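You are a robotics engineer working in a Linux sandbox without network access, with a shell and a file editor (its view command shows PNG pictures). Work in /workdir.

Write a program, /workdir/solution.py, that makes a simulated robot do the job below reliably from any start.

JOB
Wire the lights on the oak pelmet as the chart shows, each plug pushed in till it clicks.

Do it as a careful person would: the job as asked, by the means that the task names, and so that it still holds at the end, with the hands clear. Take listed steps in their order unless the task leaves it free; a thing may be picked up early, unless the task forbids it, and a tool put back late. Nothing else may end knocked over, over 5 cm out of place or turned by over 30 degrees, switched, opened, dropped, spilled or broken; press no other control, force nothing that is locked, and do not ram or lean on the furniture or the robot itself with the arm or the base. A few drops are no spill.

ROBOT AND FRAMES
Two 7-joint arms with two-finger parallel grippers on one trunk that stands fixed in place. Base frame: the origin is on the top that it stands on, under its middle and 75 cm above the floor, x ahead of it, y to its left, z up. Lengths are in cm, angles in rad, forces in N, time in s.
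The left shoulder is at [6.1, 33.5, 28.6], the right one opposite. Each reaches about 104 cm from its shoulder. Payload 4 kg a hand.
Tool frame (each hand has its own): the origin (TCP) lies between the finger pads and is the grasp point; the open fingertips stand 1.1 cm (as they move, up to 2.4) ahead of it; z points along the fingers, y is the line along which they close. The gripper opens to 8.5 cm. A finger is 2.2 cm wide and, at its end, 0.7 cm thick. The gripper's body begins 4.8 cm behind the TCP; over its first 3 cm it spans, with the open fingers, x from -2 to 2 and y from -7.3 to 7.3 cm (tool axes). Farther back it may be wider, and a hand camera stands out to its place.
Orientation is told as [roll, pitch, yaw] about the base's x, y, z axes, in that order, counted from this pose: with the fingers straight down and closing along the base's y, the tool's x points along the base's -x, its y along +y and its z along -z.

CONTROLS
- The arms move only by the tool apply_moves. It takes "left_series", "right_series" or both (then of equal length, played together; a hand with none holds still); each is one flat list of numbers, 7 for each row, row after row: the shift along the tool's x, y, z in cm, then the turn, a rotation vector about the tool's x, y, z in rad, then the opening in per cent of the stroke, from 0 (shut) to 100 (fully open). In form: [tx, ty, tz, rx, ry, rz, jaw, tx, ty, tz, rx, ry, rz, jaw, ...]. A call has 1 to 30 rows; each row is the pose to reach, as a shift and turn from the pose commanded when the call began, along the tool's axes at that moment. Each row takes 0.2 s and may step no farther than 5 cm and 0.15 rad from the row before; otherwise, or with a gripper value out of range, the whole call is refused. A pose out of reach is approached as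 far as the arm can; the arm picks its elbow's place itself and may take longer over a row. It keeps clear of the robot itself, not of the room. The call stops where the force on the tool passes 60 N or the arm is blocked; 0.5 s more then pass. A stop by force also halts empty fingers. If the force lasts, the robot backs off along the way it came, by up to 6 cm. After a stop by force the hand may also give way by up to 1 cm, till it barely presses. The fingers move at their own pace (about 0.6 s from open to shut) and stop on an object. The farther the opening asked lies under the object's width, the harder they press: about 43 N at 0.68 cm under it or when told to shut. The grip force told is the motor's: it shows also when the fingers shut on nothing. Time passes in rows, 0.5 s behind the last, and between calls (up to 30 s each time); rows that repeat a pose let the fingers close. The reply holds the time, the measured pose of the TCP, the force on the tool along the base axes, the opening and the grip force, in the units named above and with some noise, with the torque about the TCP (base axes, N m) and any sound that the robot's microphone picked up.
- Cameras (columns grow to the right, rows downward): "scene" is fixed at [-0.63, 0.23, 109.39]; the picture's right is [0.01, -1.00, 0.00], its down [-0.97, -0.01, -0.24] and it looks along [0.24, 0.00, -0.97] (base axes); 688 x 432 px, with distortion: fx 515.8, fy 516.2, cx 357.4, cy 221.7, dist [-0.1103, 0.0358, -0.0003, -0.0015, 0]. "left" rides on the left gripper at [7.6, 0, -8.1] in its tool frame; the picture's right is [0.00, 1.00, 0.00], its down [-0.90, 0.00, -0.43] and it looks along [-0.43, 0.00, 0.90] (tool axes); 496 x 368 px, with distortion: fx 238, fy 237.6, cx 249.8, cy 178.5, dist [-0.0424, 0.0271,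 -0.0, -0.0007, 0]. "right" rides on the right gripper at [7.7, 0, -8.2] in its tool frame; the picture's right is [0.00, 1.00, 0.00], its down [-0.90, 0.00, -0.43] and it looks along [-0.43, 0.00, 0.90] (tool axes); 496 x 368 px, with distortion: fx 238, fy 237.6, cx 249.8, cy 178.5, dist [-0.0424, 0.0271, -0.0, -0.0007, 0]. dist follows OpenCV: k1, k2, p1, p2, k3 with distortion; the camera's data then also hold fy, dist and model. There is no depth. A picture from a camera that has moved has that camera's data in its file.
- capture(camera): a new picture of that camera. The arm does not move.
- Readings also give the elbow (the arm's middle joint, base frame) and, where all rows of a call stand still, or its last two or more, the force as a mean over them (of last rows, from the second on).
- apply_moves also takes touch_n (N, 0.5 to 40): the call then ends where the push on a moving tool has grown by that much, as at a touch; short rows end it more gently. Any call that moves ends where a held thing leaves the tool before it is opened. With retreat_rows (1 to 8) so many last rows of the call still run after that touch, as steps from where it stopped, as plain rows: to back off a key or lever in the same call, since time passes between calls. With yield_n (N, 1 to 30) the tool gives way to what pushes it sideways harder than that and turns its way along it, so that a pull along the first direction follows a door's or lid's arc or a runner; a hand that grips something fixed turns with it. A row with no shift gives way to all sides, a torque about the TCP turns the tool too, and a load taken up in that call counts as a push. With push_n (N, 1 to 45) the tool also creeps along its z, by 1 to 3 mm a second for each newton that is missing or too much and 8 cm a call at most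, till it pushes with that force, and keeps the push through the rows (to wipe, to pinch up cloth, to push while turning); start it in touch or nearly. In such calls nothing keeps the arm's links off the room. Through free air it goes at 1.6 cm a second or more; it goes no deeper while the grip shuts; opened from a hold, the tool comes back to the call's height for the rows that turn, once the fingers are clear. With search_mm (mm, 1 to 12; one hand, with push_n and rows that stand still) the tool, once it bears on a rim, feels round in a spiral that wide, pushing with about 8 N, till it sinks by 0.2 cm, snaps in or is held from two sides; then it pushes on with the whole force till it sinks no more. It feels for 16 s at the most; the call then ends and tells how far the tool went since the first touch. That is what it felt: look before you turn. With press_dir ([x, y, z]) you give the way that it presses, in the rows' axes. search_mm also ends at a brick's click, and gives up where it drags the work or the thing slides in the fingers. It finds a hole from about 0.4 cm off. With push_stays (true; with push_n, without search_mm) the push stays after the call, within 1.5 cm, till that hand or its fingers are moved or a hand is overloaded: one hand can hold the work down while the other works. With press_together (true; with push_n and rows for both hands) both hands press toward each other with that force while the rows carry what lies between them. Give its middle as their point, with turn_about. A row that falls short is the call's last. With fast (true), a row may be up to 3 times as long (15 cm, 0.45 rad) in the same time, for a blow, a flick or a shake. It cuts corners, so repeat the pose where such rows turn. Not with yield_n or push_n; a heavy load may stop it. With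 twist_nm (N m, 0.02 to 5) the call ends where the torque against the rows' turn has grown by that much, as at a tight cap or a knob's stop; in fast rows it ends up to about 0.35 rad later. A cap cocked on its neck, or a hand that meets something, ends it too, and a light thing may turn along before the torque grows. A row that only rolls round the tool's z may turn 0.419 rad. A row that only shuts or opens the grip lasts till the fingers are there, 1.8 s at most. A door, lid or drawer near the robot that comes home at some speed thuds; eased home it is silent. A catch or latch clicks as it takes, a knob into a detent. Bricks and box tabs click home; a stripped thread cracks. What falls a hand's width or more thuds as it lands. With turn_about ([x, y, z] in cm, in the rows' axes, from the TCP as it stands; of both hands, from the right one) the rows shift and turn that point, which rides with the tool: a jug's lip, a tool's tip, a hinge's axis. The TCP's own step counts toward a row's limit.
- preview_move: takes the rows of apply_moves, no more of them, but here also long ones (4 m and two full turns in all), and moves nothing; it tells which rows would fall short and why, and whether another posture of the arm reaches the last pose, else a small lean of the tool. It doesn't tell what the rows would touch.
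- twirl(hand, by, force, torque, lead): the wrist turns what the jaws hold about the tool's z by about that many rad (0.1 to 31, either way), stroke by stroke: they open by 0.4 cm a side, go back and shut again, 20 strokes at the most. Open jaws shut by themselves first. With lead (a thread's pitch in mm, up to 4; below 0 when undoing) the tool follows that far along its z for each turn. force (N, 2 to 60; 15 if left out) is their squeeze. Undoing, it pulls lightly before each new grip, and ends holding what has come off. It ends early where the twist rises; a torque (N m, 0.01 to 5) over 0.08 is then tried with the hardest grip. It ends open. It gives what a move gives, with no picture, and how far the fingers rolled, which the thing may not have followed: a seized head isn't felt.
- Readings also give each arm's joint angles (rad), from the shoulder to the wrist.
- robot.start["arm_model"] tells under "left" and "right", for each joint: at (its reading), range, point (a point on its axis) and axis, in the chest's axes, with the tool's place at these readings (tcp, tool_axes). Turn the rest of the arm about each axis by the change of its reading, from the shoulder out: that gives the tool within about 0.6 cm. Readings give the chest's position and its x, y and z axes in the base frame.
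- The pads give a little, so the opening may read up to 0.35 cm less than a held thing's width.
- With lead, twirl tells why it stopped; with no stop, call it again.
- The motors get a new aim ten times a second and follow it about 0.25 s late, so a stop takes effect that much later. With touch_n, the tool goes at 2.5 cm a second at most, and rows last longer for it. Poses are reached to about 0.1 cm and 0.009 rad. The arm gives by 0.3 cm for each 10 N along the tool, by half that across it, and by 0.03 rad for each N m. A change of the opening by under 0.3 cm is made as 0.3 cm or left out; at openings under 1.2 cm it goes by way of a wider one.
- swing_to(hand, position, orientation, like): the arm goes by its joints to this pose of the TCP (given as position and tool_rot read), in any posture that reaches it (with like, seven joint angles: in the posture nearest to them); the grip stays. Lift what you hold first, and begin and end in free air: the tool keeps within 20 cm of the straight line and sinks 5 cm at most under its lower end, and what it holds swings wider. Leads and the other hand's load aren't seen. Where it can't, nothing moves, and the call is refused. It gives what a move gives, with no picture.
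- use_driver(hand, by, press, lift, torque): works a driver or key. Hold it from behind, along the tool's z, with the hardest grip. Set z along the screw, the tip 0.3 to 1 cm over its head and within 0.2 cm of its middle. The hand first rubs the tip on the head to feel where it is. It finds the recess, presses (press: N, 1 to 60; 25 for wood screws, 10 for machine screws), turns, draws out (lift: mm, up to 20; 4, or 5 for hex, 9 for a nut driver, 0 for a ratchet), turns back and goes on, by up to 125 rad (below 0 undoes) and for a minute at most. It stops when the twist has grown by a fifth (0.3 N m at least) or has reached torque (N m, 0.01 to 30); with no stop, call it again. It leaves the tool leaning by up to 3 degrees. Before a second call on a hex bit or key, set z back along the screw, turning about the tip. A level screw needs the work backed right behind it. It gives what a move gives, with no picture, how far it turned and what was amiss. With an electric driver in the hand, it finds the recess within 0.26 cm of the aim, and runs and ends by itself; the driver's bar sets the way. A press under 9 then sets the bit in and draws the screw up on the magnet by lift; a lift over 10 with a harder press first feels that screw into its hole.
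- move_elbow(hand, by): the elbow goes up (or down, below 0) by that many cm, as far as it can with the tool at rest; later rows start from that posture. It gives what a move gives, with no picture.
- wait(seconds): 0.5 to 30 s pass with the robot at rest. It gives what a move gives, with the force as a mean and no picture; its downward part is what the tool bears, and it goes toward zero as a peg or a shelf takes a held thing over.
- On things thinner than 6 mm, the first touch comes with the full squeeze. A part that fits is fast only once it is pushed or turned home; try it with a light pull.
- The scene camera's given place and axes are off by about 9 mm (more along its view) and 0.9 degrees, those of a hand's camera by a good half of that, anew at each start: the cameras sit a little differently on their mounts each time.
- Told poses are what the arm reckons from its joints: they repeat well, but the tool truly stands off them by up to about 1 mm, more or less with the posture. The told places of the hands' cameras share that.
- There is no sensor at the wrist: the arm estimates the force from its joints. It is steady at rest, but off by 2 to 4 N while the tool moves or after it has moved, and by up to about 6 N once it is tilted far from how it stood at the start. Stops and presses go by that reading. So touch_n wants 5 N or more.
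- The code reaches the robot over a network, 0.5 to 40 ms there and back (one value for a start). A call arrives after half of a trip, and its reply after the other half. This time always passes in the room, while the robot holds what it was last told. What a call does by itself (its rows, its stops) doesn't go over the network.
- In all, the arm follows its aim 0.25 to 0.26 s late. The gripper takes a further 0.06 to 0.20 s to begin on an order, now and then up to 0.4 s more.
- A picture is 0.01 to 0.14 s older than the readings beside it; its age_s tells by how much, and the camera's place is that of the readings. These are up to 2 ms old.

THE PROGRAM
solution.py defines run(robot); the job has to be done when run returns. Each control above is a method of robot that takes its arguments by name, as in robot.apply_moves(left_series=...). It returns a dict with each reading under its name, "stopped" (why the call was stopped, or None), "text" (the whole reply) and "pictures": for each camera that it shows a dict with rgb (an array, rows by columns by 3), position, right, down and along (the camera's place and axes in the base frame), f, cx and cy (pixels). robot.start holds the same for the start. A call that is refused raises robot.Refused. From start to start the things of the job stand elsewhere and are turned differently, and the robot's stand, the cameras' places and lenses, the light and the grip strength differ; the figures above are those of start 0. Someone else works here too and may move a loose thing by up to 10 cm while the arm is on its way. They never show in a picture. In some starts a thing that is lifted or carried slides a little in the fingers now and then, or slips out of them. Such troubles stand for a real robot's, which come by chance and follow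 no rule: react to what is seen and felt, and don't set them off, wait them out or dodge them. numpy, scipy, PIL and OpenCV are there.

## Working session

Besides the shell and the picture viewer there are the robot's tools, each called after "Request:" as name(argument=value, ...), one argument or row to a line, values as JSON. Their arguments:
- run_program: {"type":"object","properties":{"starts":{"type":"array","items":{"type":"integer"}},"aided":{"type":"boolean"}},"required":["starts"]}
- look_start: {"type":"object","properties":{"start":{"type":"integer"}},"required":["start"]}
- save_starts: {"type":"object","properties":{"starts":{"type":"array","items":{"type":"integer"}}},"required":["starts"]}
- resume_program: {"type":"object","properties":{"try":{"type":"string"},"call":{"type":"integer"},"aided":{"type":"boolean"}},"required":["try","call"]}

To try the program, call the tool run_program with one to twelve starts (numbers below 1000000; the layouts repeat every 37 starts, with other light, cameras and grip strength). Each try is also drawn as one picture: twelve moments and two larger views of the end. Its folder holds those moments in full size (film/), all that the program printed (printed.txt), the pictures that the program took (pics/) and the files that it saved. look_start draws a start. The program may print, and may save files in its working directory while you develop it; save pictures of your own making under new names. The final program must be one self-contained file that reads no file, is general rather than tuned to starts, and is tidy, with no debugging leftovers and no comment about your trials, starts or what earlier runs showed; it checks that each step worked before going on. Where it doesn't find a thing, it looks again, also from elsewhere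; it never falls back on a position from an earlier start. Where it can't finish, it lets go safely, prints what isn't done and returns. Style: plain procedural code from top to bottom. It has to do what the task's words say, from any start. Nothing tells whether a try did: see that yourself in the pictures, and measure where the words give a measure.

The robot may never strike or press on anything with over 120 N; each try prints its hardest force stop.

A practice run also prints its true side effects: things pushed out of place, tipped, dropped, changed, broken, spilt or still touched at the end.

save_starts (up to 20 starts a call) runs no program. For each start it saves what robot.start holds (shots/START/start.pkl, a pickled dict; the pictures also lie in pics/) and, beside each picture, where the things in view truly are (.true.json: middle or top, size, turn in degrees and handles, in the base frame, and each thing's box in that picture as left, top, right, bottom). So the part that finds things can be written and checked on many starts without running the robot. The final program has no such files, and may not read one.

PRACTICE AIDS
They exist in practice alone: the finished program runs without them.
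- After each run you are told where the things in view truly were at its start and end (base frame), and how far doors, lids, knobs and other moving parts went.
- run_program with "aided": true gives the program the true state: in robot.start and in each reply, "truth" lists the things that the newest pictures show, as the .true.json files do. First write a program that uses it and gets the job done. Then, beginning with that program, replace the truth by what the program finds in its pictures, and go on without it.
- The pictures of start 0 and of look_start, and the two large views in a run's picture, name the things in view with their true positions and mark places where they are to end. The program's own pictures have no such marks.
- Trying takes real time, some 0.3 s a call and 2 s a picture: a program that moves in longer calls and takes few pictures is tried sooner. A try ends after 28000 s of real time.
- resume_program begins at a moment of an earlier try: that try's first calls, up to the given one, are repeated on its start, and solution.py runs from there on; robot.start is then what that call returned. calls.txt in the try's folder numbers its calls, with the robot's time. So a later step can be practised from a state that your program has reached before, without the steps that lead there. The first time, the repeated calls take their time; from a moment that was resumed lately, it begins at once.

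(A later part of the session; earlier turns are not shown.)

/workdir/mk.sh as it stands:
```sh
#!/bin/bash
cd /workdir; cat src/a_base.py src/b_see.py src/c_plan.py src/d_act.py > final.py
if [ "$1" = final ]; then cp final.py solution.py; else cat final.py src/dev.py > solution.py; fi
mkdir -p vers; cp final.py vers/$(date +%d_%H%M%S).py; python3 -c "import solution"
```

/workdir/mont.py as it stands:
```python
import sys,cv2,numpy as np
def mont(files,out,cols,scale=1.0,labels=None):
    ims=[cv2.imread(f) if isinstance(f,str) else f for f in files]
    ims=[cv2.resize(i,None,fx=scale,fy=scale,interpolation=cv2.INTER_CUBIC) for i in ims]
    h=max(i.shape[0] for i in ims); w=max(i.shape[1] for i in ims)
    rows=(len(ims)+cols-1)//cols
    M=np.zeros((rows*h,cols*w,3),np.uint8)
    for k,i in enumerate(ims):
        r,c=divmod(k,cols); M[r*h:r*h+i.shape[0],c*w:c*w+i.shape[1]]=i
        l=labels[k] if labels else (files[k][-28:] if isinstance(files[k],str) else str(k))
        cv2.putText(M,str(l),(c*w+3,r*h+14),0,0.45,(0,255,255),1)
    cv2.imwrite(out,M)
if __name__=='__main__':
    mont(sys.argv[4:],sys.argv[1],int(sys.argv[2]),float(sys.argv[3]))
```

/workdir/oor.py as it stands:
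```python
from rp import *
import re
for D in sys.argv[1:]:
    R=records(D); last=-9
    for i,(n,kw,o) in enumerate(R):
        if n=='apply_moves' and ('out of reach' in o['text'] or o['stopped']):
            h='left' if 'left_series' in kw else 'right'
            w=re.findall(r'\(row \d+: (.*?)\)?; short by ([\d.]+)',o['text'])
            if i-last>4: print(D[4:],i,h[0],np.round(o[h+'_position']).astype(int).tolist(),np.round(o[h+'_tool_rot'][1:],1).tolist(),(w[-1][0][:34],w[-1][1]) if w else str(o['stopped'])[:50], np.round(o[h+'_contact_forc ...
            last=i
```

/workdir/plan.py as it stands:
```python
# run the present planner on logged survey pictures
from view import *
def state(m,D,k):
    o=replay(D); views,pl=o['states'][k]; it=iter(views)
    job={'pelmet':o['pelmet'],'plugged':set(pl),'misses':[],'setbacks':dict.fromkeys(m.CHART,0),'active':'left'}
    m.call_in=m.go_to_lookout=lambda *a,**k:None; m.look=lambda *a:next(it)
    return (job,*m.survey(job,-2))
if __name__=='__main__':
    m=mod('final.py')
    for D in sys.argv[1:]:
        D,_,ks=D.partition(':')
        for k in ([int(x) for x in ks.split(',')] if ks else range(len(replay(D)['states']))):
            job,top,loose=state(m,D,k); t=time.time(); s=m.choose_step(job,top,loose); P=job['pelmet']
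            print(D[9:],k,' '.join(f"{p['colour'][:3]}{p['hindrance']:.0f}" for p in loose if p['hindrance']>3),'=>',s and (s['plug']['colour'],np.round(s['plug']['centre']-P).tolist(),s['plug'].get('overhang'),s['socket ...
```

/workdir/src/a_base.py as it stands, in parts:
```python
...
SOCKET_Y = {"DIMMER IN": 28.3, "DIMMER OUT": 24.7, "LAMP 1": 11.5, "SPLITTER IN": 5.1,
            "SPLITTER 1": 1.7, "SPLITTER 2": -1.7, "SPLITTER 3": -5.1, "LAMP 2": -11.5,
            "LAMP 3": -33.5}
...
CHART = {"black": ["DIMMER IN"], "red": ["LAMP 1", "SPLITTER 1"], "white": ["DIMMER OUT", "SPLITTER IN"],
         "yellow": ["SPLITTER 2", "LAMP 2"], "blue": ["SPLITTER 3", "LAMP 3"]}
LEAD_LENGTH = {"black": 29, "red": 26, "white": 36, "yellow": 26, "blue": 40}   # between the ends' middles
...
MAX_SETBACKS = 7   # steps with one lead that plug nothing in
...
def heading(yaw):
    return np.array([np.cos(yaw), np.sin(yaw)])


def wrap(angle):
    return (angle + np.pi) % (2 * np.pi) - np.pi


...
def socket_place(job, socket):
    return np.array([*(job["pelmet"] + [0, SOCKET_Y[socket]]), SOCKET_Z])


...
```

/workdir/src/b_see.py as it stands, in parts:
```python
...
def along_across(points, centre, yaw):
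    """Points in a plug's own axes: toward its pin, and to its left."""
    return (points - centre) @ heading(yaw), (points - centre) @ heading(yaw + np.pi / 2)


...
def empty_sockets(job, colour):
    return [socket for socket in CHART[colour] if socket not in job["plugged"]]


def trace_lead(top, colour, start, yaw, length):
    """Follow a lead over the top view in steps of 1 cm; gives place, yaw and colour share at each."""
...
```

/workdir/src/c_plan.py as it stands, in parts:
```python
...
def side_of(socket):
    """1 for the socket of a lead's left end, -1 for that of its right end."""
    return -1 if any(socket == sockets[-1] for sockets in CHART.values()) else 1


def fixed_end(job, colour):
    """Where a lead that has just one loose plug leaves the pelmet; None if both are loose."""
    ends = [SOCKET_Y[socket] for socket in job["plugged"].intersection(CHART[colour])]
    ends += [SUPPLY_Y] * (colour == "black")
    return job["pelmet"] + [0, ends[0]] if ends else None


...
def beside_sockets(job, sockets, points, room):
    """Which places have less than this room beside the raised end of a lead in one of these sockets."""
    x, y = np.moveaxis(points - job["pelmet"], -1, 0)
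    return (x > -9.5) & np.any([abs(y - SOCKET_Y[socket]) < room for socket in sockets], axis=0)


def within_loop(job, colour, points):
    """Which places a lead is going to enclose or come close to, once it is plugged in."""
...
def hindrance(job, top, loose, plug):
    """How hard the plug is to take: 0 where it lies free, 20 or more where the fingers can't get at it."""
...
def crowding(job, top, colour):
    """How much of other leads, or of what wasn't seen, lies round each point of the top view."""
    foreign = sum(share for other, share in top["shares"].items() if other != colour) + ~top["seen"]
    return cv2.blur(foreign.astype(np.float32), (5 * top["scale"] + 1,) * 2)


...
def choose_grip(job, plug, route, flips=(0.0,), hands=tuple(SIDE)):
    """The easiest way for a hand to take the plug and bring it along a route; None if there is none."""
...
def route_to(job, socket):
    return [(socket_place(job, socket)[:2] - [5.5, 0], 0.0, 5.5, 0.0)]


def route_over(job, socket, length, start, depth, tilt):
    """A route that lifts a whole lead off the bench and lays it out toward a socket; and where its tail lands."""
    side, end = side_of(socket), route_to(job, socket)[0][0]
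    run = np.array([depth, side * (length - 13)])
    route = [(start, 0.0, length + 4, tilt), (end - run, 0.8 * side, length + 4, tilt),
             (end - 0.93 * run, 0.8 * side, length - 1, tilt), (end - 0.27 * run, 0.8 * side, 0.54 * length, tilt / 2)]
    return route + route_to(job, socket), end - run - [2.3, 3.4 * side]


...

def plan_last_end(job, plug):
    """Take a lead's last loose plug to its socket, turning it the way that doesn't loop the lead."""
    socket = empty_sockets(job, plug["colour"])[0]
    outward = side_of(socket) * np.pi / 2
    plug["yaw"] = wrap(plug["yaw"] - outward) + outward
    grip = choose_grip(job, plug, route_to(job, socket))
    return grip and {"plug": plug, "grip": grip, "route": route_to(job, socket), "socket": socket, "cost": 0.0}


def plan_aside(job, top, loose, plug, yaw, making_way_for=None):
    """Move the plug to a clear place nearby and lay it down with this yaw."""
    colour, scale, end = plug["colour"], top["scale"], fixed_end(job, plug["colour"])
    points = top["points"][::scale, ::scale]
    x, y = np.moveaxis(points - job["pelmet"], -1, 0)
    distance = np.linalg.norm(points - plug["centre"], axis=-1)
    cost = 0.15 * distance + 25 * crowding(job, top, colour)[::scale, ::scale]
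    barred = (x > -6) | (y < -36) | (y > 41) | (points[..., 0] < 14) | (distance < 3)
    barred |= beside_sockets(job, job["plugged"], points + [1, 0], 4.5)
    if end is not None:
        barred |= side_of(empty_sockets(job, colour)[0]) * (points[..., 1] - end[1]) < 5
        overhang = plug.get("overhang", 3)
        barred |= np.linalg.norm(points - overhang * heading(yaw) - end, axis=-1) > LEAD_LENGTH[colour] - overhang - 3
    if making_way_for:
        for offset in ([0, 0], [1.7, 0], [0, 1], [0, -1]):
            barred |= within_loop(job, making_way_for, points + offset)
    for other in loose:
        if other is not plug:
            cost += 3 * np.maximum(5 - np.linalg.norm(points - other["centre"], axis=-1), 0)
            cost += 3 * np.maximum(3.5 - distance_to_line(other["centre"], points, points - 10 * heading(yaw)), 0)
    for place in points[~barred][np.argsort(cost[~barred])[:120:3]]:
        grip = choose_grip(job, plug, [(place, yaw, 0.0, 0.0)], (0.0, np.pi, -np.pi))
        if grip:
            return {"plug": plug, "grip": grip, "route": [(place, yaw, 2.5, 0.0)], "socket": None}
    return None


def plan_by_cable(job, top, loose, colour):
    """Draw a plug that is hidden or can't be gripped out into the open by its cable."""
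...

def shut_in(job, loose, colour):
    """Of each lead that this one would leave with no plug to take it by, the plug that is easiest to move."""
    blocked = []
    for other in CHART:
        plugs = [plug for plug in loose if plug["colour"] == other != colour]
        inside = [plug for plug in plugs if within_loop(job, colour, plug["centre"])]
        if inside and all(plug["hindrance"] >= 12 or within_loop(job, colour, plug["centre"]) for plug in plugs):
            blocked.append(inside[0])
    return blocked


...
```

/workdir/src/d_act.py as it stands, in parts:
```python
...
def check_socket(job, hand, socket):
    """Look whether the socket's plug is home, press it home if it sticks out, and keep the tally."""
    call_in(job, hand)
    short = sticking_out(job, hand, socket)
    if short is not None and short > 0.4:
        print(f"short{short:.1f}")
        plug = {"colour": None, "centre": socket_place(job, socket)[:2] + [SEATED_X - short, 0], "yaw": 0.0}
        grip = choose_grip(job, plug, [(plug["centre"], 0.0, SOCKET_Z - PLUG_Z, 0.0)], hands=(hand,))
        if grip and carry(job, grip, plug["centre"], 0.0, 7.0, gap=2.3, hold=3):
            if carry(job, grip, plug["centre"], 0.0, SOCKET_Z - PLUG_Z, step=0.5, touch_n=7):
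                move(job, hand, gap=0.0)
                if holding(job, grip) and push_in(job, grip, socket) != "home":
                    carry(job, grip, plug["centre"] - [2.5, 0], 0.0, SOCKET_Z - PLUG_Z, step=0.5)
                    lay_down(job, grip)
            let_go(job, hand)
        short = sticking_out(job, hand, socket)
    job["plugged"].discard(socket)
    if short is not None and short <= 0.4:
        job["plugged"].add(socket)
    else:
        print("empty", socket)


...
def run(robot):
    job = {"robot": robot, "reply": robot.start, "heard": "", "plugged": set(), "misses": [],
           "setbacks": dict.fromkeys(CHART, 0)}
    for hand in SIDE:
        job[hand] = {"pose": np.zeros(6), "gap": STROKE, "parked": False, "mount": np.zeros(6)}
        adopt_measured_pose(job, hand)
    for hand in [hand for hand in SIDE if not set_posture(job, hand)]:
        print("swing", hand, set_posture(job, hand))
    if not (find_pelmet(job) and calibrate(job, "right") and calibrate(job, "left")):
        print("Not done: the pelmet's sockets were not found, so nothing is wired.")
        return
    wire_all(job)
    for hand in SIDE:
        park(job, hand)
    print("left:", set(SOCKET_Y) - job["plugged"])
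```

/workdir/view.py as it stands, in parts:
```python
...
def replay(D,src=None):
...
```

```bash
cd /workdir && python3 - <<'E'
def sub(f,a,b):
    s=open(f).read(); assert s.count(a)==1,(f,a,s.count(a)); open(f,'w').write(s.replace(a,b))
A,B,C,D='src/a_base.py','src/b_see.py','src/c_plan.py','src/d_act.py'
s=open(C).read()
i=s.index('def route_over'); j=s.index('def plan_last_end')
s=s[:i]+'''def route_over(job, socket, length, mate, depth, tilt):
    """A route that lifts a whole lead off the bench and lays it out toward a socket; and where its tail lands."""
    side, end = side_of(socket), route_to(job, socket)[0][0]
    start, run = np.array([max(end[0] - 5, 28), mate[1]]), np.array([depth, side * (length - 13)])
    route = [(start, 0.0, length + 3, tilt), (end - run, 0.8 * side, length + 3, tilt),
             (end - 0.93 * run, 0.8 * side, length - 1, tilt), (end - 0.27 * run, 0.8 * side, 0.54 * length, tilt / 2)]
    return route + route_to(job, socket), end - run - [2.3, 3.4 * side]


def lies_free(job, top, colour, path, tail):
    """Whether no other lead touches this one's path, and no loose one lies where its tail would be dragged."""
    scale = top["scale"]
    pixels = np.rint((np.r_[path, [tail]] - top["points"][0, 0]) * scale).astype(np.int32)[:, ::-1].copy()
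    line, swept = np.zeros((2, *top["seen"].shape), np.uint8)
    cv2.polylines(line, [pixels[:-1]], False, 1, 2 * scale)
    cv2.fillConvexPoly(swept, cv2.convexHull(pixels), 1)
    return all(np.sum((share > 0.5) * (line | swept if empty_sockets(job, other) else line)) < 0.2 * scale ** 2
               for other, share in top["shares"].items() if other != colour)


def lie_of_lead(top, loose, plug):
    """The path of a loose lead from this plug, its other end, and its sockets, first the one that this end suits."""
    colour, centre, yaw = plug["colour"], plug["centre"], plug["yaw"]
    trace = trace_lead(top, colour, centre - 2 * heading(yaw), yaw + np.pi, LEAD_LENGTH[colour] - 2)
    path = [centre] + [place for place, _, _ in trace]
    mate = next((other["centre"] for other in loose if other["colour"] == colour and other is not plug), path[-1])
    return path, mate, CHART[colour] if along_across(mate, centre, yaw)[1] < 0 else CHART[colour][::-1]


def tail_cost(job, top, loose, colour, tail, socket):
    """How hard it would be to take a plug from this place to its socket."""
    grip = choose_grip(job, {"colour": colour, "centre": tail, "yaw": 1.25 * side_of(socket)}, route_to(job, socket))
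    crowded = crowding(job, top, colour)[np.linalg.norm(top["points"] - tail, axis=-1) < 1.5].mean()
    plugs = sum(max(6 - np.linalg.norm(other["centre"] - tail), 0) for other in loose if other["colour"] != colour)
    return ((grip["cost"] if grip else 10) + 40 * crowded + 3 * plugs + 20 * (abs(tail[1] - job["pelmet"][1]) > 36)
            + 10 * beside_sockets(job, job["plugged"], tail + [2, 0], 5.0))


def plan_first_end(job, top, loose, plug):
    """Take a loose lead by this plug to the socket that its bend suits.

    A lead that lies free is just drawn along. Any other is lifted clear first: that pulls it from under
    whatever lies on it and leaves it on top, so that no two leads hook.
    """
    colour, length = plug["colour"], LEAD_LENGTH[plug["colour"]]
    path, mate, (socket, last_socket) = lie_of_lead(top, loose, plug)
    ways = [(*route_over(job, socket, length, mate, depth, tilt), 4 + abs(tilt))
            for depth in (5.0, 8.5) for tilt in (-0.25, 0.0, 0.25, 0.5)]
    bend = socket_place(job, socket)[:2] - [11, 0]
    if side_of(socket) * (bend[1] - mate[1]) > 3:
        tail = bend + (mate - bend) * min(1.0, (length - 9.5) / np.linalg.norm(mate - bend))
        ways.append((route_to(job, socket), tail, 0 if lies_free(job, top, colour, path, tail) else 20))
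    steps = []
    for route, tail, cost in ways:
        grip = choose_grip(job, plug, route)
        if grip:
            cost += plug["hindrance"] + grip["cost"] + tail_cost(job, top, loose, colour, tail, last_socket)
            steps.append({"plug": plug, "grip": grip, "route": route, "socket": socket, "cost": cost})
    return steps


def plan_straight(job, plug, socket):
    """Take the plug straight to a socket, turning it the way that doesn't loop the lead."""
    outward = side_of(socket) * np.pi / 2
    plug["yaw"] = wrap(plug["yaw"] - outward) + outward
    grip = choose_grip(job, plug, route_to(job, socket))
    return grip and {"plug": plug, "grip": grip, "route": route_to(job, socket), "socket": socket}


'''+s[s.index('def plan_aside'):s.index('def shut_in')]+'''def plan_making_way(job, top, loose, plug, colour):
    """Get the plug out of a lead's way: into its own socket if that lies between the lead's, else aside."""
    if fixed_end(job, plug["colour"]) is None:
        socket = lie_of_lead(top, loose, plug)[2][0]
        if SOCKET_Y[CHART[colour][-1]] < SOCKET_Y[socket] < SOCKET_Y[CHART[colour][0]]:
            return plan_straight(job, plug, socket)
    return plan_aside(job, top, loose, plug, plug["yaw"], colour)


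def plan_lead(job, top, loose, colour):
    """The next step toward wiring this lead, or None. No other plug is to be shut in by it."""
    for plug in loose:
        movable = plug["colour"] != colour and plug["hindrance"] < 20 and job["setbacks"][plug["colour"]] < 3
        step = movable and within_loop(job, colour, plug["centre"]) and plan_making_way(job, top, loose, plug, colour)
        if step:
            return step
    for limit in (20, np.inf):
        plugs, step = [plug for plug in loose if plug["colour"] == colour and plug["hindrance"] < limit], None
        if fixed_end(job, colour) is None:
            steps = [step for plug in plugs for step in plan_first_end(job, top, loose, plug)]
            step = min(steps, key=lambda step: step["cost"], default=None)
        elif plugs:
            step = plan_straight(job, plugs[0], empty_sockets(job, colour)[0])
        for plug in plugs:
            step = step or plan_aside(job, top, loose, plug, 0.0)
        step = step or limit < np.inf and plan_by_cable(job, top, loose, colour)
        if step:
            return step
    return None


def choose_step(job, top, loose):
    """The next step, or None. The leads take turns; one that is hard to get at waits for the others."""
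    for plug in loose:
        plug["hindrance"] = hindrance(job, top, loose, plug)
    loose.sort(key=lambda plug: plug["hindrance"])
    turns = []
    for turn, colour in enumerate(CHART):
        if empty_sockets(job, colour) and job["setbacks"][colour] < MAX_SETBACKS:
            hard = min((plug["hindrance"] for plug in loose if plug["colour"] == colour), default=30) >= 20
            turns.append((turn + 1.5 * hard + max(job["setbacks"][colour] - 2, 0) - 3 * (colour == job["lead"]), colour))
    for _, job["lead"] in sorted(turns):
        step = plan_lead(job, top, loose, job["lead"])
        if step:
            return step
    return None
'''
open(C,'w').write(s)
sub(D,'''"misses": [],
           "setbacks"''','''"misses": [], "lead": None,
           "setbacks"''')
sub(D,'short > 0.4:','short > 0.48:'); sub(D,'short <= 0.4:','short <= 0.48:')
sub('plan.py',"'active':'left'","'active':'left','lead':None")
sub('plan.py',"s['route'][0][3],","float(s['route'][0][3]),")
E
./mk.sh; python3 plan.py 013_start4:1,3,7,9 013_start9:1,3,5 013_start11:1,3,5,7 013_start13:3,5 013_start7:3,5,7 013_start19:1,3,5,7 013_start14:1,3,7 013_start5:1,4 012_start22:1,3,5 012_start35:1,3,5 | sed 's/np.float64//g; s/\.0//g;s/, None//'
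```

```text
4 1  => ('white', [-15, 3], None, 'l', (0), 1, 0, 0, [-18, 3]) 0.7s
4 3 whi3 => ('white', [-16, -12], 'SPLITTER IN', 'l', (0.15), 5, 0.25, (9.8), [-14, 28]) 1.3s
4 7  => ('blue', [-8, -6], 'SPLITTER 3', 'l', (0), 1, 0, 0, [-6, -5]) 0.5s
4 9 blu3 => ('blue', [-15, -22], 'LAMP 3', 'l', (0), 5, 0, (4.9), [-14, -6]) 1.2s
9 1  => ('white', [-12, 1], None, 'l', (0), 1, 0, 0, [-15, -0]) 0.6s
9 3 whi3 => ('white', [-12, 1], 'DIMMER OUT', 'l', (08), 5, 0.25, (10.2), [-10, 2]) 1.3s
9 5  => ('blue', [-9, -4], 'SPLITTER 3', 'l', (0), 1, 0, 0, [-6, -5]) 0.5s
11 1  => ('white', [-8, 11], None, 'l', (0), 1, 0, 0, [-8, 17]) 0.7s
11 3 whi30 => ('white', [-16, -2], 'SPLITTER IN', 'l', (0.15), 5, 0.25, (18.5), [-10, 28]) 0.7s
11 5  => ('blue', [-5, -12], 'SPLITTER 3', 'l', (0), 1, 0, 0, [-6, -5]) 0.6s
11 7 blu30 => ('blue', [-10, -31], 'LAMP 3', 'r', (0.45), 5, -0.25, (11.3), [-14, -6]) 0.6s
13 3  => ('white', [-17, 0], 'DIMMER OUT', 'r', (0), 5, 0.25, (5.9), [-14, 2]) 1.3s
13 5  => ('blue', [-6, -16], 'SPLITTER 3', 'l', (0), 1, 0, 0, [-6, -5]) 0.6s
7 3 whi3 => ('white', [-9, -2], 'DIMMER OUT', 'r', (0), 5, 0.25, (8.7), [-14, 2]) 1.2s
7 5  => ('blue', [-9, -10], 'SPLITTER 3', 'l', (0), 1, 0, 0, [-6, -5]) 0.5s
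7 7 blu31 => ('blue', [-10, -29], 'LAMP 3', 'r', (0.45), 5, -0.25, (11), [-14, -7]) 0.6s
19 1  => ('white', [-6, 12], None, 'l', (0), 1, 0, 0, [-6, 19]) 0.6s
19 3  => ('white', [-6, -3], 'SPLITTER IN', 'r', (0), 5, 0.25, (5.2), [-14, 28]) 0.6s
19 5  => ('blue', [-8, -7], 'SPLITTER 3', 'r', (0), 1, 0, 0, [-6, -5]) 0.5s
19 7 blu3 => ('blue', [-11, -23], 'LAMP 3', 'r', (0.22), 5, 0, (11.5), [-14, -6]) 1.2s
14 1  => ('white', [-9, 0], None, 'l', (0), 1, 0, 0, [-13, -1]) 0.7s
14 3 whi31 => ('white', [-9, -15], 'SPLITTER IN', 'l', (08), 5, 0.25, (19.6), [-14, 28]) 0.7s
14 7  => ('blue', [-7, -6], 'SPLITTER 3', 'l', (0), 1, 0, 0, [-6, -5]) 0.5s
5 1  => ('white', [-11, 1], 'SPLITTER IN', 'l', (0), 1, 0, 0, [-6, 5]) 0.7s
5 4 blu3 => ('white', [-5, 15], None, 'r', (0), 1, 0, 0, [-9, 17]) 0.5s
22 1  => ('white', [-11, -1], None, 'l', (0), 1, 0, 0, [-15, -0]) 0.5s
22 3  => ('white', [-11, -1], None, 'l', (0), 1, 0, 0, [-15, -0]) 0.5s
22 5 whi3 => ('white', [-11, -1], 'DIMMER OUT', 'l', (08), 5, 0.25, (11.1), [-14, 2]) 1.2s
35 1 red28 => ('white', [-8, 2], None, 'l', (0), 1, 0, 0, [-10, -3]) 0.7s
35 3 whi87 => ('white', [-7, -13], 'SPLITTER IN', 'r', (08), 5, 0.25, (5.8), [-14, 28]) 0.7s
35 5  => ('blue', [-6, -8], 'SPLITTER 3', 'r', (0), 1, 0, 0, [-6, -5]) 0.6s
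```

Request:
run_program(
  starts=[4,11,16,17,18,22,23,24,27,28],
  aided=true,
)

```text
start 4: the program ran to its end; ended at 507 s after 345 calls; force stops 0; side effects: none; picture: runs/014_start4/film.png
truly, at the start (base frame, cm): black lead middle [30.1, 38.4, 0.7]; black plug middle [35.0, 32.4, 0.7], turned -92.0 degrees; red lead middle [17.5, 23.9, 0.3]; red plug middle [24.6, 29.0, 0.7], turned -82.0 degrees; red plug middle [25.8, 21.0, 0.7], turned -82.0 degrees; white lead middle [15.4, 2.5, 0.4]; white plug middle [24.8, 9.3, 0.7], turned -94.0 degrees; white plug middle [23.7, -5.6, 0.7], turned -94.0 degrees; blue lead middle [19.8, -4.4, 0.3]; blue plug middle [31.8, -0.6, 0.7], turned -114.0 degrees; blue plug middle [24.8, -16.0, 0.7], turned -114.0 degrees; yellow lead middle [27.5, -22.0, 0.3]; yellow plug middle [35.1, -17.6, 0.7], turned -88.0 degrees; yellow plug middle [35.4, -25.6, 0.7], turned -88.0 degrees; wiring chart middle [62.4, 34.5, 12.1], turned -90.0 degrees; note clip middle [42.6, -35.0, 3.4], turned -90.0 degrees
truly, at the end (base frame, cm): black lead middle [31.3, 38.6, 1.5]; black plug middle [38.1, 34.3, 3.1], turned -90.0 degrees; red lead middle [30.6, 12.7, 1.6]; red plug middle [38.1, 17.5, 3.1], turned -90.0 degrees; red plug middle [38.1, 7.7, 3.1], turned -90.0 degrees; white lead middle [30.0, 20.7, 1.6]; white plug middle [38.0, 30.7, 3.1], turned -90.0 degrees; white plug middle [38.0, 11.1, 3.1], turned -90.0 degrees; blue lead middle [31.8, -13.3, 1.8]; blue plug middle [38.1, 0.9, 3.1], turned -90.0 degrees; blue plug middle [38.1, -27.5, 3.1], turned -90.0 degrees; yellow lead middle [30.5, -0.6, 2.2]; yellow plug middle [38.1, 4.3, 3.1], turned -90.0 degrees; yellow plug middle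 [38.1, -5.5, 3.1], turned -90.0 degrees; coin cup middle [32.1, -50.9, 2.7], turned -89.0 degrees; coin cup middle [23.5, -50.9, 2.7], turned -90.0 degrees
DIN l; S1 r; L1 r; SIN l^; DOUT l; S3 l; S2 r; L2 l; L3 r; left: set()

start 11: the program ran to its end; ended at 532 s after 370 calls; force stops 0; side effects: none; picture: runs/014_start11/film.png
truly, at the start (base frame, cm): black lead middle [23.5, 35.6, 0.7]; black plug middle [25.4, 29.7, 0.7], turned -94.0 degrees; red lead middle [12.5, 12.2, 0.3]; red plug middle [20.1, 7.9, 0.7], turned -92.0 degrees; white lead middle [15.6, 6.9, 0.3]; white plug middle [27.1, 11.5, 0.7], turned -123.0 degrees; white plug middle [19.0, -1.2, 0.7], turned -123.0 degrees; blue lead middle [17.2, -11.4, 0.3]; blue plug middle [29.8, -10.6, 0.7], turned -129.0 degrees; blue plug middle [19.2, -23.9, 0.7], turned -129.0 degrees; yellow lead middle [20.2, -24.8, 0.3]; yellow plug middle [27.7, -20.3, 0.7], turned -86.0 degrees; yellow plug middle [28.2, -28.3, 0.7], turned -86.0 degrees; wiring chart middle [56.6, 29.8, 12.1], turned -90.0 degrees; sealant gun middle [67.5, -9.0, 12.6], turned 180.0 degrees; note clip middle [37.6, -40.0, 3.4], turned -90.0 degrees
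truly, at the end (base frame, cm): black lead middle [26.3, 33.7, 1.6]; black plug middle [33.1, 29.3, 3.1], turned -90.0 degrees; red lead middle [25.7, 6.9, 1.8]; red plug middle [33.1, 12.5, 3.2], turned 156.0 degrees; red plug middle [33.1, 2.7, 3.1], turned -90.0 degrees; white lead middle [26.1, 14.3, 2.4]; white plug middle [33.0, 25.7, 3.1], turned -89.0 degrees; white plug middle [33.1, 6.1, 3.1], turned -90.0 degrees; blue lead middle [26.6, -18.3, 1.7]; blue plug middle [33.0, -4.1, 3.1], turned -90.0 degrees; blue plug middle [33.0, -32.5, 3.1], turned -90.0 degrees; yellow lead middle [25.8, -5.6, 1.6]; yellow plug middle [33.1, -0.7, 3.1], turned -90.0 degrees; yellow plug middle [33.1, -10.5, 3.1], turned -90.0 degrees; brass edge pull middle [35.9, -55.7, 2.3], turned -90.0 degrees; coin cup middle [27.1, -55.9, 2.7], turned -89.0 degrees
DIN l; white aside l; S1 r^; rolled; L1 r; DOUT l; SIN r; S3 l; S2 r^; L2 l; L3 r; left: set()

start 16: the program ran to its end; ended at 558 s after 372 calls; force stops 0; side effects: none; picture: runs/014_start16/film.png
truly, at the start (base frame, cm): black lead middle [28.1, 31.5, 0.7]; black plug middle [29.1, 27.1, 0.7], turned -84.0 degrees; red lead middle [20.7, 18.4, 0.3]; red plug middle [29.3, 20.0, 0.7], turned -107.0 degrees; red plug middle [27.0, 12.3, 0.7], turned -107.0 degrees; white lead middle [22.3, -10.8, 0.3]; white plug middle [32.6, -5.6, 0.7], turned -104.0 degrees; white plug middle [29.1, -20.2, 0.7], turned -104.0 degrees; blue lead middle [18.0, -24.0, 0.3]; blue plug middle [21.0, -11.8, 0.7], turned -56.0 degrees; blue plug middle [30.5, -25.9, 0.7], turned -56.0 degrees; yellow lead middle [22.9, -38.0, 0.3]; yellow plug middle [29.4, -32.2, 0.7], turned -76.0 degrees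; yellow plug middle [31.3, -40.0, 0.7], turned -76.0 degrees; note clip middle [42.6, -45.0, 3.4], turned -90.0 degrees; upstand sample middle [73.0, -35.0, 12.5], turned -180.0 degrees
truly, at the end (base frame, cm): black lead middle [31.3, 28.8, 1.6]; black plug middle [38.1, 24.3, 3.1], turned -90.0 degrees; red lead middle [30.6, 2.6, 1.8]; red plug middle [38.1, 7.5, 3.1], turned -90.0 degrees; red plug middle [38.1, -2.3, 3.1], turned -90.0 degrees; white lead middle [30.2, 10.8, 1.4]; white plug middle [38.1, 20.7, 3.1], turned -90.0 degrees; white plug middle [38.1, 1.1, 3.1], turned -90.0 degrees; blue lead middle [31.9, -23.2, 1.4]; blue plug middle [38.1, -9.1, 3.1], turned -89.0 degrees; blue plug middle [38.1, -37.5, 3.1], turned -90.0 degrees; yellow lead middle [30.8, -10.7, 1.5]; yellow plug middle [38.1, -5.7, 3.1], turned -90.0 degrees; yellow plug middle [38.1, -15.5, 3.1], turned -90.0 degrees; coin cup middle [32.1, -60.9, 2.7], turned -89.0 degrees; coin cup middle [32.1, -53.7, 2.7], turned -92.0 degrees
DIN l; white aside l; S1 l; L1 l; DOUT r^; SIN r; S3 l; L2 r^; S2 l; L3 r; left: set()

start 17: the program ran to its end; ended at 549 s after 370 calls; force stops 0; side effects: none; picture: runs/014_start17/film.png
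truly, at the start (base frame, cm): black lead middle [28.9, 40.5, 0.7]; black plug middle [32.0, 35.8, 0.7], turned -86.0 degrees; red lead middle [19.9, 28.0, 0.3]; red plug middle [28.5, 29.3, 0.7], turned -108.0 degrees; red plug middle [26.0, 21.7, 0.7], turned -108.0 degrees; white lead middle [22.0, -1.8, 0.3]; white plug middle [27.2, 8.6, 0.7], turned -65.0 degrees; white plug middle [33.3, -5.1, 0.7], turned -69.0 degrees; blue lead middle [24.7, -10.6, 0.4]; blue plug middle [32.9, -0.9, 0.7], turned -81.0 degrees; blue plug middle [35.0, -17.8, 0.7], turned -83.0 degrees; yellow lead middle [20.6, -24.6, 0.3]; yellow plug middle [28.7, -21.3, 0.7], turned -95.0 degrees; yellow plug middle [28.0, -29.3, 0.7], turned -95.0 degrees; wiring chart middle [64.5, 35.0, 12.1], turned -91.0 degrees; note clip middle [42.6, -35.0, 3.4], turned -90.0 degrees
truly, at the end (base frame, cm): black lead middle [31.3, 38.6, 1.5]; black plug middle [38.1, 34.3, 3.1], turned -90.0 degrees; red lead middle [30.6, 12.6, 1.8]; red plug middle [38.1, 17.5, 3.1], turned -90.0 degrees; red plug middle [38.1, 7.7, 3.1], turned -90.0 degrees; white lead middle [30.2, 20.7, 1.4]; white plug middle [38.1, 30.7, 3.1], turned -90.0 degrees; white plug middle [38.1, 11.1, 3.1], turned -90.0 degrees; blue lead middle [31.9, -13.2, 1.4]; blue plug middle [38.1, 0.9, 3.1], turned -90.0 degrees; blue plug middle [38.1, -27.5, 3.1], turned -90.0 degrees; yellow lead middle [30.7, -0.7, 1.5]; yellow plug middle [38.1, 4.3, 3.1], turned -90.0 degrees; yellow plug middle [38.1, -5.5, 3.1], turned -90.0 degrees; coin cup middle [32.1, -50.9, 2.7], turned -89.0 degrees; coin cup middle [23.5, -50.9, 2.7], turned -90.0 degrees
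truly, parts that move: sealant gun trigger slides from 0 (shut) to 22 (open) mm: -0 at the start, -0 to -0 on the way, -0 at the end
DIN l; white aside l; S1 r; L1 l; DOUT l^; SIN r; S3 l; L2 r^; S2 l; L3 r; left: set()

start 18: the program ran to its end; ended at 540 s after 373 calls; force stops 0; side effects: none; picture: runs/014_start18/film.png
truly, at the start (base frame, cm): black lead middle [23.7, 33.9, 0.7]; black plug middle [26.0, 28.1, 0.7], turned -84.0 degrees; red lead middle [15.9, 21.2, 0.3]; red plug middle [24.1, 24.2, 0.7], turned -97.0 degrees; red plug middle [23.1, 16.2, 0.7], turned -97.0 degrees; white lead middle [18.2, -5.3, 0.4]; white plug middle [24.4, 4.4, 0.7], turned -72.0 degrees; white plug middle [28.9, -9.9, 0.7], turned -73.0 degrees; blue lead middle [19.6, -14.5, 0.3]; blue plug middle [28.5, -5.4, 0.7], turned -87.0 degrees; blue plug middle [29.4, -22.5, 0.7], turned -86.0 degrees; yellow lead middle [18.9, -29.7, 0.3]; yellow plug middle [27.3, -27.4, 0.7], turned -102.0 degrees; yellow plug middle [25.6, -35.2, 0.7], turned -102.0 degrees; wiring chart middle [58.1, 29.3, 12.1], turned -92.0 degrees; sealant gun middle [67.5, -9.0, 12.6], turned -180.0 degrees
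truly, at the end (base frame, cm): black lead middle [26.3, 33.7, 1.6]; black plug middle [33.1, 29.3, 3.1], turned -90.0 degrees; red lead middle [25.5, 7.6, 1.8]; red plug middle [33.0, 12.5, 3.1], turned -90.0 degrees; red plug middle [33.0, 2.7, 3.1], turned -90.0 degrees; white lead middle [25.2, 16.0, 1.5]; white plug middle [33.1, 25.7, 3.1], turned -90.0 degrees; white plug middle [33.1, 6.1, 3.1], turned -90.0 degrees; blue lead middle [26.7, -18.3, 1.8]; blue plug middle [33.1, -4.1, 3.1], turned -90.0 degrees; blue plug middle [33.1, -32.5, 3.1], turned -90.0 degrees; yellow lead middle [25.5, -5.6, 2.3]; yellow plug middle [33.1, -0.7, 3.1], turned -90.0 degrees; yellow plug middle [33.1, -10.5, 3.1], turned -90.0 degrees; brass edge pull middle [35.9, -55.7, 2.3], turned -90.0 degrees; coin cup middle [27.1, -55.9, 2.7], turned -89.0 degrees
DIN l; white aside l; S1 r; L1 r; DOUT r^; SIN r; S3 l; S2 r; L2 l; L3 r; left: set()

start 22: the program ran to its end; ended at 562 s after 366 calls; force stops 0; side effects: none; picture: runs/014_start22/film.png
truly, at the start (base frame, cm): black lead middle [28.2, 46.3, 0.7]; black plug middle [29.5, 41.0, 0.7], turned -93.0 degrees; red lead middle [16.5, 22.5, 0.3]; red plug middle [24.6, 25.8, 0.7], turned -95.0 degrees; red plug middle [24.0, 17.9, 0.7], turned -95.0 degrees; white lead middle [21.2, 1.7, 0.3]; white plug middle [28.4, 10.6, 0.7], turned -80.0 degrees; white plug middle [31.4, -4.0, 0.7], turned -80.0 degrees; blue lead middle [19.1, -3.0, 0.3]; blue plug middle [28.3, 5.6, 0.7], turned -89.0 degrees; blue plug middle [28.6, -11.5, 0.7], turned -90.0 degrees; yellow lead middle [26.2, -17.3, 0.3]; yellow plug middle [34.6, -14.9, 0.7], turned -102.0 degrees; yellow plug middle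 [33.0, -22.8, 0.7], turned -102.0 degrees; wiring chart middle [62.4, 39.5, 12.1], turned -90.0 degrees; sealant gun middle [72.5, 1.0, 12.6], turned -180.0 degrees
truly, at the end (base frame, cm): black lead middle [31.3, 43.8, 1.6]; black plug middle [38.1, 39.3, 3.1], turned -90.0 degrees; red lead middle [30.6, 17.6, 1.7]; red plug middle [38.1, 22.5, 3.1], turned -90.0 degrees; red plug middle [38.1, 12.7, 3.1], turned -90.0 degrees; white lead middle [30.3, 25.9, 1.4]; white plug middle [38.1, 35.7, 3.1], turned -90.0 degrees; white plug middle [38.1, 16.1, 3.1], turned -90.0 degrees; blue lead middle [31.9, -8.2, 1.3]; blue plug middle [38.1, 5.9, 3.1], turned -90.0 degrees; blue plug middle [38.0, -22.5, 3.1], turned -90.0 degrees; yellow lead middle [30.7, 4.4, 1.5]; yellow plug middle [38.1, 9.3, 3.1], turned -90.0 degrees; yellow plug middle [38.1, -0.5, 3.1], turned -90.0 degrees; cash drawer case middle [33.9, -66.5, 3.0], turned -90.0 degrees; coin cup middle [32.1, -45.9, 2.7], turned -89.0 degrees
DIN l; white aside l; L1 l; S1 r; DOUT l^; SIN r; S3 l; L2 r^; S2 l; L3 r; left: set()

start 23: the program ran to its end; ended at 568 s after 372 calls; force stops 0; side effects: none; picture: runs/014_start23/film.png
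truly, at the start (base frame, cm): black lead middle [28.9, 30.0, 0.7]; black plug middle [31.7, 24.3, 0.7], turned -91.0 degrees; red lead middle [18.6, 16.7, 0.3]; red plug middle [25.5, 22.1, 0.7], turned -79.0 degrees; red plug middle [27.0, 14.3, 0.7], turned -79.0 degrees; white lead middle [17.6, -13.6, 0.3]; white plug middle [24.4, -4.2, 0.7], turned -76.0 degrees; white plug middle [27.9, -18.7, 0.7], turned -77.0 degrees; blue lead middle [21.3, -13.5, 0.4]; blue plug middle [34.7, -14.0, 0.7], turned -130.0 degrees; blue plug middle [21.4, -25.8, 1.0], turned -134.0 degrees; yellow lead middle [24.8, -27.0, 0.3]; yellow plug middle [33.5, -26.1, 0.7], turned -111.0 degrees; yellow plug middle [30.6, -33.5, 0.7], turned -111.0 degrees; wiring chart middle [62.4, 24.3, 12.1], turned -89.0 degrees; note clip middle [42.6, -45.0, 3.4], turned -90.0 degrees
truly, at the end (base frame, cm): black lead middle [31.3, 28.7, 1.5]; black plug middle [38.1, 24.3, 3.1], turned -90.0 degrees; red lead middle [30.6, 2.6, 1.8]; red plug middle [38.1, 7.5, 3.1], turned -90.0 degrees; red plug middle [38.1, -2.3, 3.1], turned -90.0 degrees; white lead middle [30.1, 10.9, 1.5]; white plug middle [38.1, 20.7, 3.1], turned -90.0 degrees; white plug middle [38.0, 1.1, 3.1], turned -90.0 degrees; blue lead middle [31.9, -23.3, 1.4]; blue plug middle [38.0, -9.1, 3.1], turned -90.0 degrees; blue plug middle [38.1, -37.5, 3.1], turned -90.0 degrees; yellow lead middle [30.7, -10.6, 1.5]; yellow plug middle [38.1, -5.7, 3.1], turned -90.0 degrees; yellow plug middle [38.0, -15.5, 3.1], turned -90.0 degrees; coin cup middle [32.1, -60.9, 2.7], turned -89.0 degrees; coin cup middle [32.1, -53.7, 2.7], turned -92.0 degrees
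red aside r; DIN l; S1 l; L1 l; DOUT l^; SIN r; S3 r; L2 r^; S2 l; L3 r; left: set()

start 24: the program ran to its end; ended at 540 s after 373 calls; force stops 0; side effects: none; picture: runs/014_start24/film.png
truly, at the start (base frame, cm): black lead middle [23.3, 36.0, 0.7]; black plug middle [25.0, 31.2, 0.7], turned -86.0 degrees; red lead middle [20.6, 18.7, 0.3]; red plug middle [27.2, 24.5, 0.7], turned -76.0 degrees; red plug middle [29.1, 16.7, 0.7], turned -76.0 degrees; white lead middle [15.9, -2.3, 0.3]; white plug middle [25.8, 3.7, 0.7], turned -99.0 degrees; white plug middle [23.4, -11.1, 0.7], turned -99.0 degrees; blue lead middle [13.2, -13.8, 0.3]; blue plug middle [23.5, -6.6, 0.7], turned -97.0 degrees; blue plug middle [21.3, -23.5, 0.7], turned -97.0 degrees; yellow lead middle [17.3, -32.2, 0.3]; yellow plug middle [24.6, -27.4, 0.7], turned -85.0 degrees; yellow plug middle [25.3, -35.4, 0.7], turned -85.0 degrees; upstand sample middle [68.0, -30.0, 12.5], turned -180.0 degrees; sealant gun middle [67.5, -9.0, 12.6], turned -180.0 degrees
truly, at the end (base frame, cm): black lead middle [26.3, 33.8, 1.6]; black plug middle [33.0, 29.3, 3.1], turned -90.0 degrees; red lead middle [25.6, 7.6, 1.7]; red plug middle [33.1, 12.5, 3.1], turned -90.0 degrees; red plug middle [33.0, 2.7, 3.1], turned -90.0 degrees; white lead middle [25.2, 15.6, 1.4]; white plug middle [33.1, 25.7, 3.1], turned -90.0 degrees; white plug middle [33.1, 6.1, 3.1], turned -90.0 degrees; blue lead middle [26.8, -18.3, 1.8]; blue plug middle [33.1, -4.1, 3.1], turned -89.0 degrees; blue plug middle [33.1, -32.5, 3.1], turned -90.0 degrees; yellow lead middle [25.7, -5.6, 1.6]; yellow plug middle [33.1, -0.7, 3.1], turned -90.0 degrees; yellow plug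 middle [33.0, -10.5, 3.1], turned -90.0 degrees; brass edge pull middle [35.9, -55.7, 2.3], turned -90.0 degrees; coin cup middle [27.1, -55.9, 2.7], turned -89.0 degrees
DIN l; white aside l; S1 l; L1 l; DOUT r^; SIN r; S3 l; S2 r^; L2 l; L3 r; left: set()

start 27: the program ran to its end; ended at 537 s after 351 calls; force stops 0; side effects: none; picture: runs/014_start27/film.png
truly, at the start (base frame, cm): black lead middle [29.5, 38.8, 0.7]; black plug middle [33.4, 33.5, 0.7], turned -83.0 degrees; red lead middle [26.4, 25.2, 0.3]; red plug middle [33.8, 29.8, 0.7], turned -86.0 degrees; red plug middle [34.4, 21.8, 0.7], turned -86.0 degrees; white lead middle [22.6, -4.3, 0.3]; white plug middle [29.5, 5.0, 0.7], turned -78.0 degrees; white plug middle [32.9, -9.6, 0.7], turned -77.0 degrees; blue lead middle [13.8, -10.1, 0.4]; blue plug middle [26.0, -6.8, 0.7], turned -118.0 degrees; blue plug middle [18.0, -22.2, 0.7], turned -119.0 degrees; yellow lead middle [25.6, -19.9, 0.3]; yellow plug middle [34.0, -17.6, 0.7], turned -103.0 degrees; yellow plug middle [32.3, -25.4, 0.7], turned -103.0 degrees; wiring chart middle [63.5, 35.1, 12.1], turned -90.0 degrees; note clip middle [42.6, -35.0, 3.4], turned -90.0 degrees
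truly, at the end (base frame, cm): black lead middle [31.3, 38.7, 1.5]; black plug middle [38.1, 34.3, 3.1], turned -90.0 degrees; red lead middle [30.6, 12.6, 1.8]; red plug middle [38.1, 17.5, 3.1], turned -90.0 degrees; white lead middle [30.2, 20.9, 1.5]; white plug middle [38.1, 30.7, 3.1], turned -90.0 degrees; blue lead middle [31.7, -13.2, 2.0]; blue plug middle [38.1, -27.5, 3.1], turned -91.0 degrees; yellow lead middle [30.6, -0.6, 1.9]; yellow plug middle [38.1, -5.5, 3.2], turned -90.0 degrees; coin cup middle [32.1, -50.9, 2.7], turned -89.0 degrees; coin cup middle [23.5, -50.9, 2.7], turned -90.0 degrees; brass edge pull middle [40.9, -50.7, 2.3], turned -90.0 degrees; cash drawer case middle [33.9, -71.5, 3.0], turned -90.0 degrees; coin cup middle [32.1, -43.7, 2.7], turned -92.0 degrees; coin cup middle [23.5, -43.7, 2.7], turned -87.0 degrees
DIN l; S1 l; L1 l; DOUT l^; SIN r; S2 r; L2 l; L3 r^; S3 l; left: set()

start 28: the program ran to its end; ended at 528 s after 365 calls; force stops 0; side effects: none; picture: runs/014_start28/film.png
truly, at the start (base frame, cm): black lead middle [30.0, 26.3, 0.7]; black plug middle [34.9, 23.1, 0.7], turned -85.0 degrees; red lead middle [24.8, 1.3, 0.3]; red plug middle [31.3, 7.1, 0.7], turned -76.0 degrees; red plug middle [33.3, -0.7, 0.7], turned -76.0 degrees; white lead middle [17.0, -6.9, 0.3]; white plug middle [23.6, 2.6, 0.7], turned -75.0 degrees; white plug middle [27.4, -11.9, 0.7], turned -75.0 degrees; blue lead middle [19.1, -31.5, 0.3]; blue plug middle [28.4, -22.9, 0.7], turned -89.0 degrees; blue plug middle [28.6, -39.9, 0.7], turned -90.0 degrees; yellow lead middle [21.4, -42.1, 0.3]; yellow plug middle [27.7, -36.1, 0.7], turned -74.0 degrees; note clip middle [42.6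, -50.0, 3.4], turned -90.0 degrees; note clip middle [42.6, -55.0, 3.4], turned -90.0 degrees; wire brush middle [61.0, -64.0, 12.0], turned -90.0 degrees
truly, at the end (base frame, cm): black lead middle [31.3, 23.5, 1.5]; black plug middle [38.1, 19.3, 3.1], turned -90.0 degrees; red lead middle [30.8, -2.4, 1.5]; red plug middle [38.1, 2.5, 3.2], turned -90.0 degrees; red plug middle [38.1, -7.3, 3.1], turned -90.0 degrees; white lead middle [30.1, 5.9, 1.7]; white plug middle [38.1, 15.7, 3.1], turned -90.0 degrees; white plug middle [38.1, -3.9, 3.2], turned -90.0 degrees; blue lead middle [31.7, -28.3, 1.8]; blue plug middle [38.0, -14.1, 3.1], turned -89.0 degrees; blue plug middle [38.1, -42.5, 3.0], turned -90.0 degrees; yellow lead middle [30.8, -15.5, 1.5]; yellow plug middle [38.1, -10.7, 3.1], turned -90.0 degrees; yellow plug middle [38.1, -20.5, 3.1], turned -90.0 degrees; coin cup middle [32.1, -58.7, 2.7], turned -92.0 degrees; coin cup middle [23.5, -58.7, 2.7], turned -87.0 degrees
truly, parts that move: sealant gun trigger slides from 0 (shut) to 22 (open) mm: -0 at the start, -0 to -0 on the way, -0 at the end
DIN l; S1 r^; (r0.2 t0.2); L1 l; DOUT l; (r0.3 t0.0); off; off; SIN r; L2 r^; S2 l; (r0.3 t0.0); off; off; S3 r; (r0.3 t0.0); L3 r; left: set()
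```

```bash
cd /workdir && python3 oor.py $(ls runs | grep '^014'); python3 view.py c 014_start27 346 352 | cut -c1-200; ls runs/014_start27/film | tail -4; python3 - <<'E'
from view import *
ims=[];lab=[]
for D,ks in (('014_start11',range(1,7)),):
    S=replay(D)['surveys']
    for k in ks: ims.append(S[k][1]); lab.append(f'{D[9:]}.{k} {S[k][0]} {S[k][2][:50]}')
mont(ims,'v/a.png',3,0.75,lab)
E
```

```text
start22 293 l [23, 23, 11] [-0.0, 1.4] ('joint 4 at its end (1 is at the sh', '2.4') 
start23 136 l [23, 21, 10] [-0.0, 1.4] ('joint 4 at its end (1 is at the sh', '1.0') 
start4 153 l [26, 33, 41] [0.4, -0.8] ('joint 6, 7 at its end (1 is at the', '1.3') 
346 cap left []
347 l [37.57, 30.74, 12.04] [-0.0, 0.5, 0.0] F [1, -2, 0] 8.51
348 cap left []
349 l [37.47, 34.38, 12.0] [-0.0, 0.5, -0.01] F [0, -1, 0] 8.51
350 cap left []
351 l [30.06, 58.04, 20.08] [-0.0, 0.1, 0.8] F [0, -1, 0] 8.51
08_275s.png
09_346s.png
10_454s.png
11_537s.png
```

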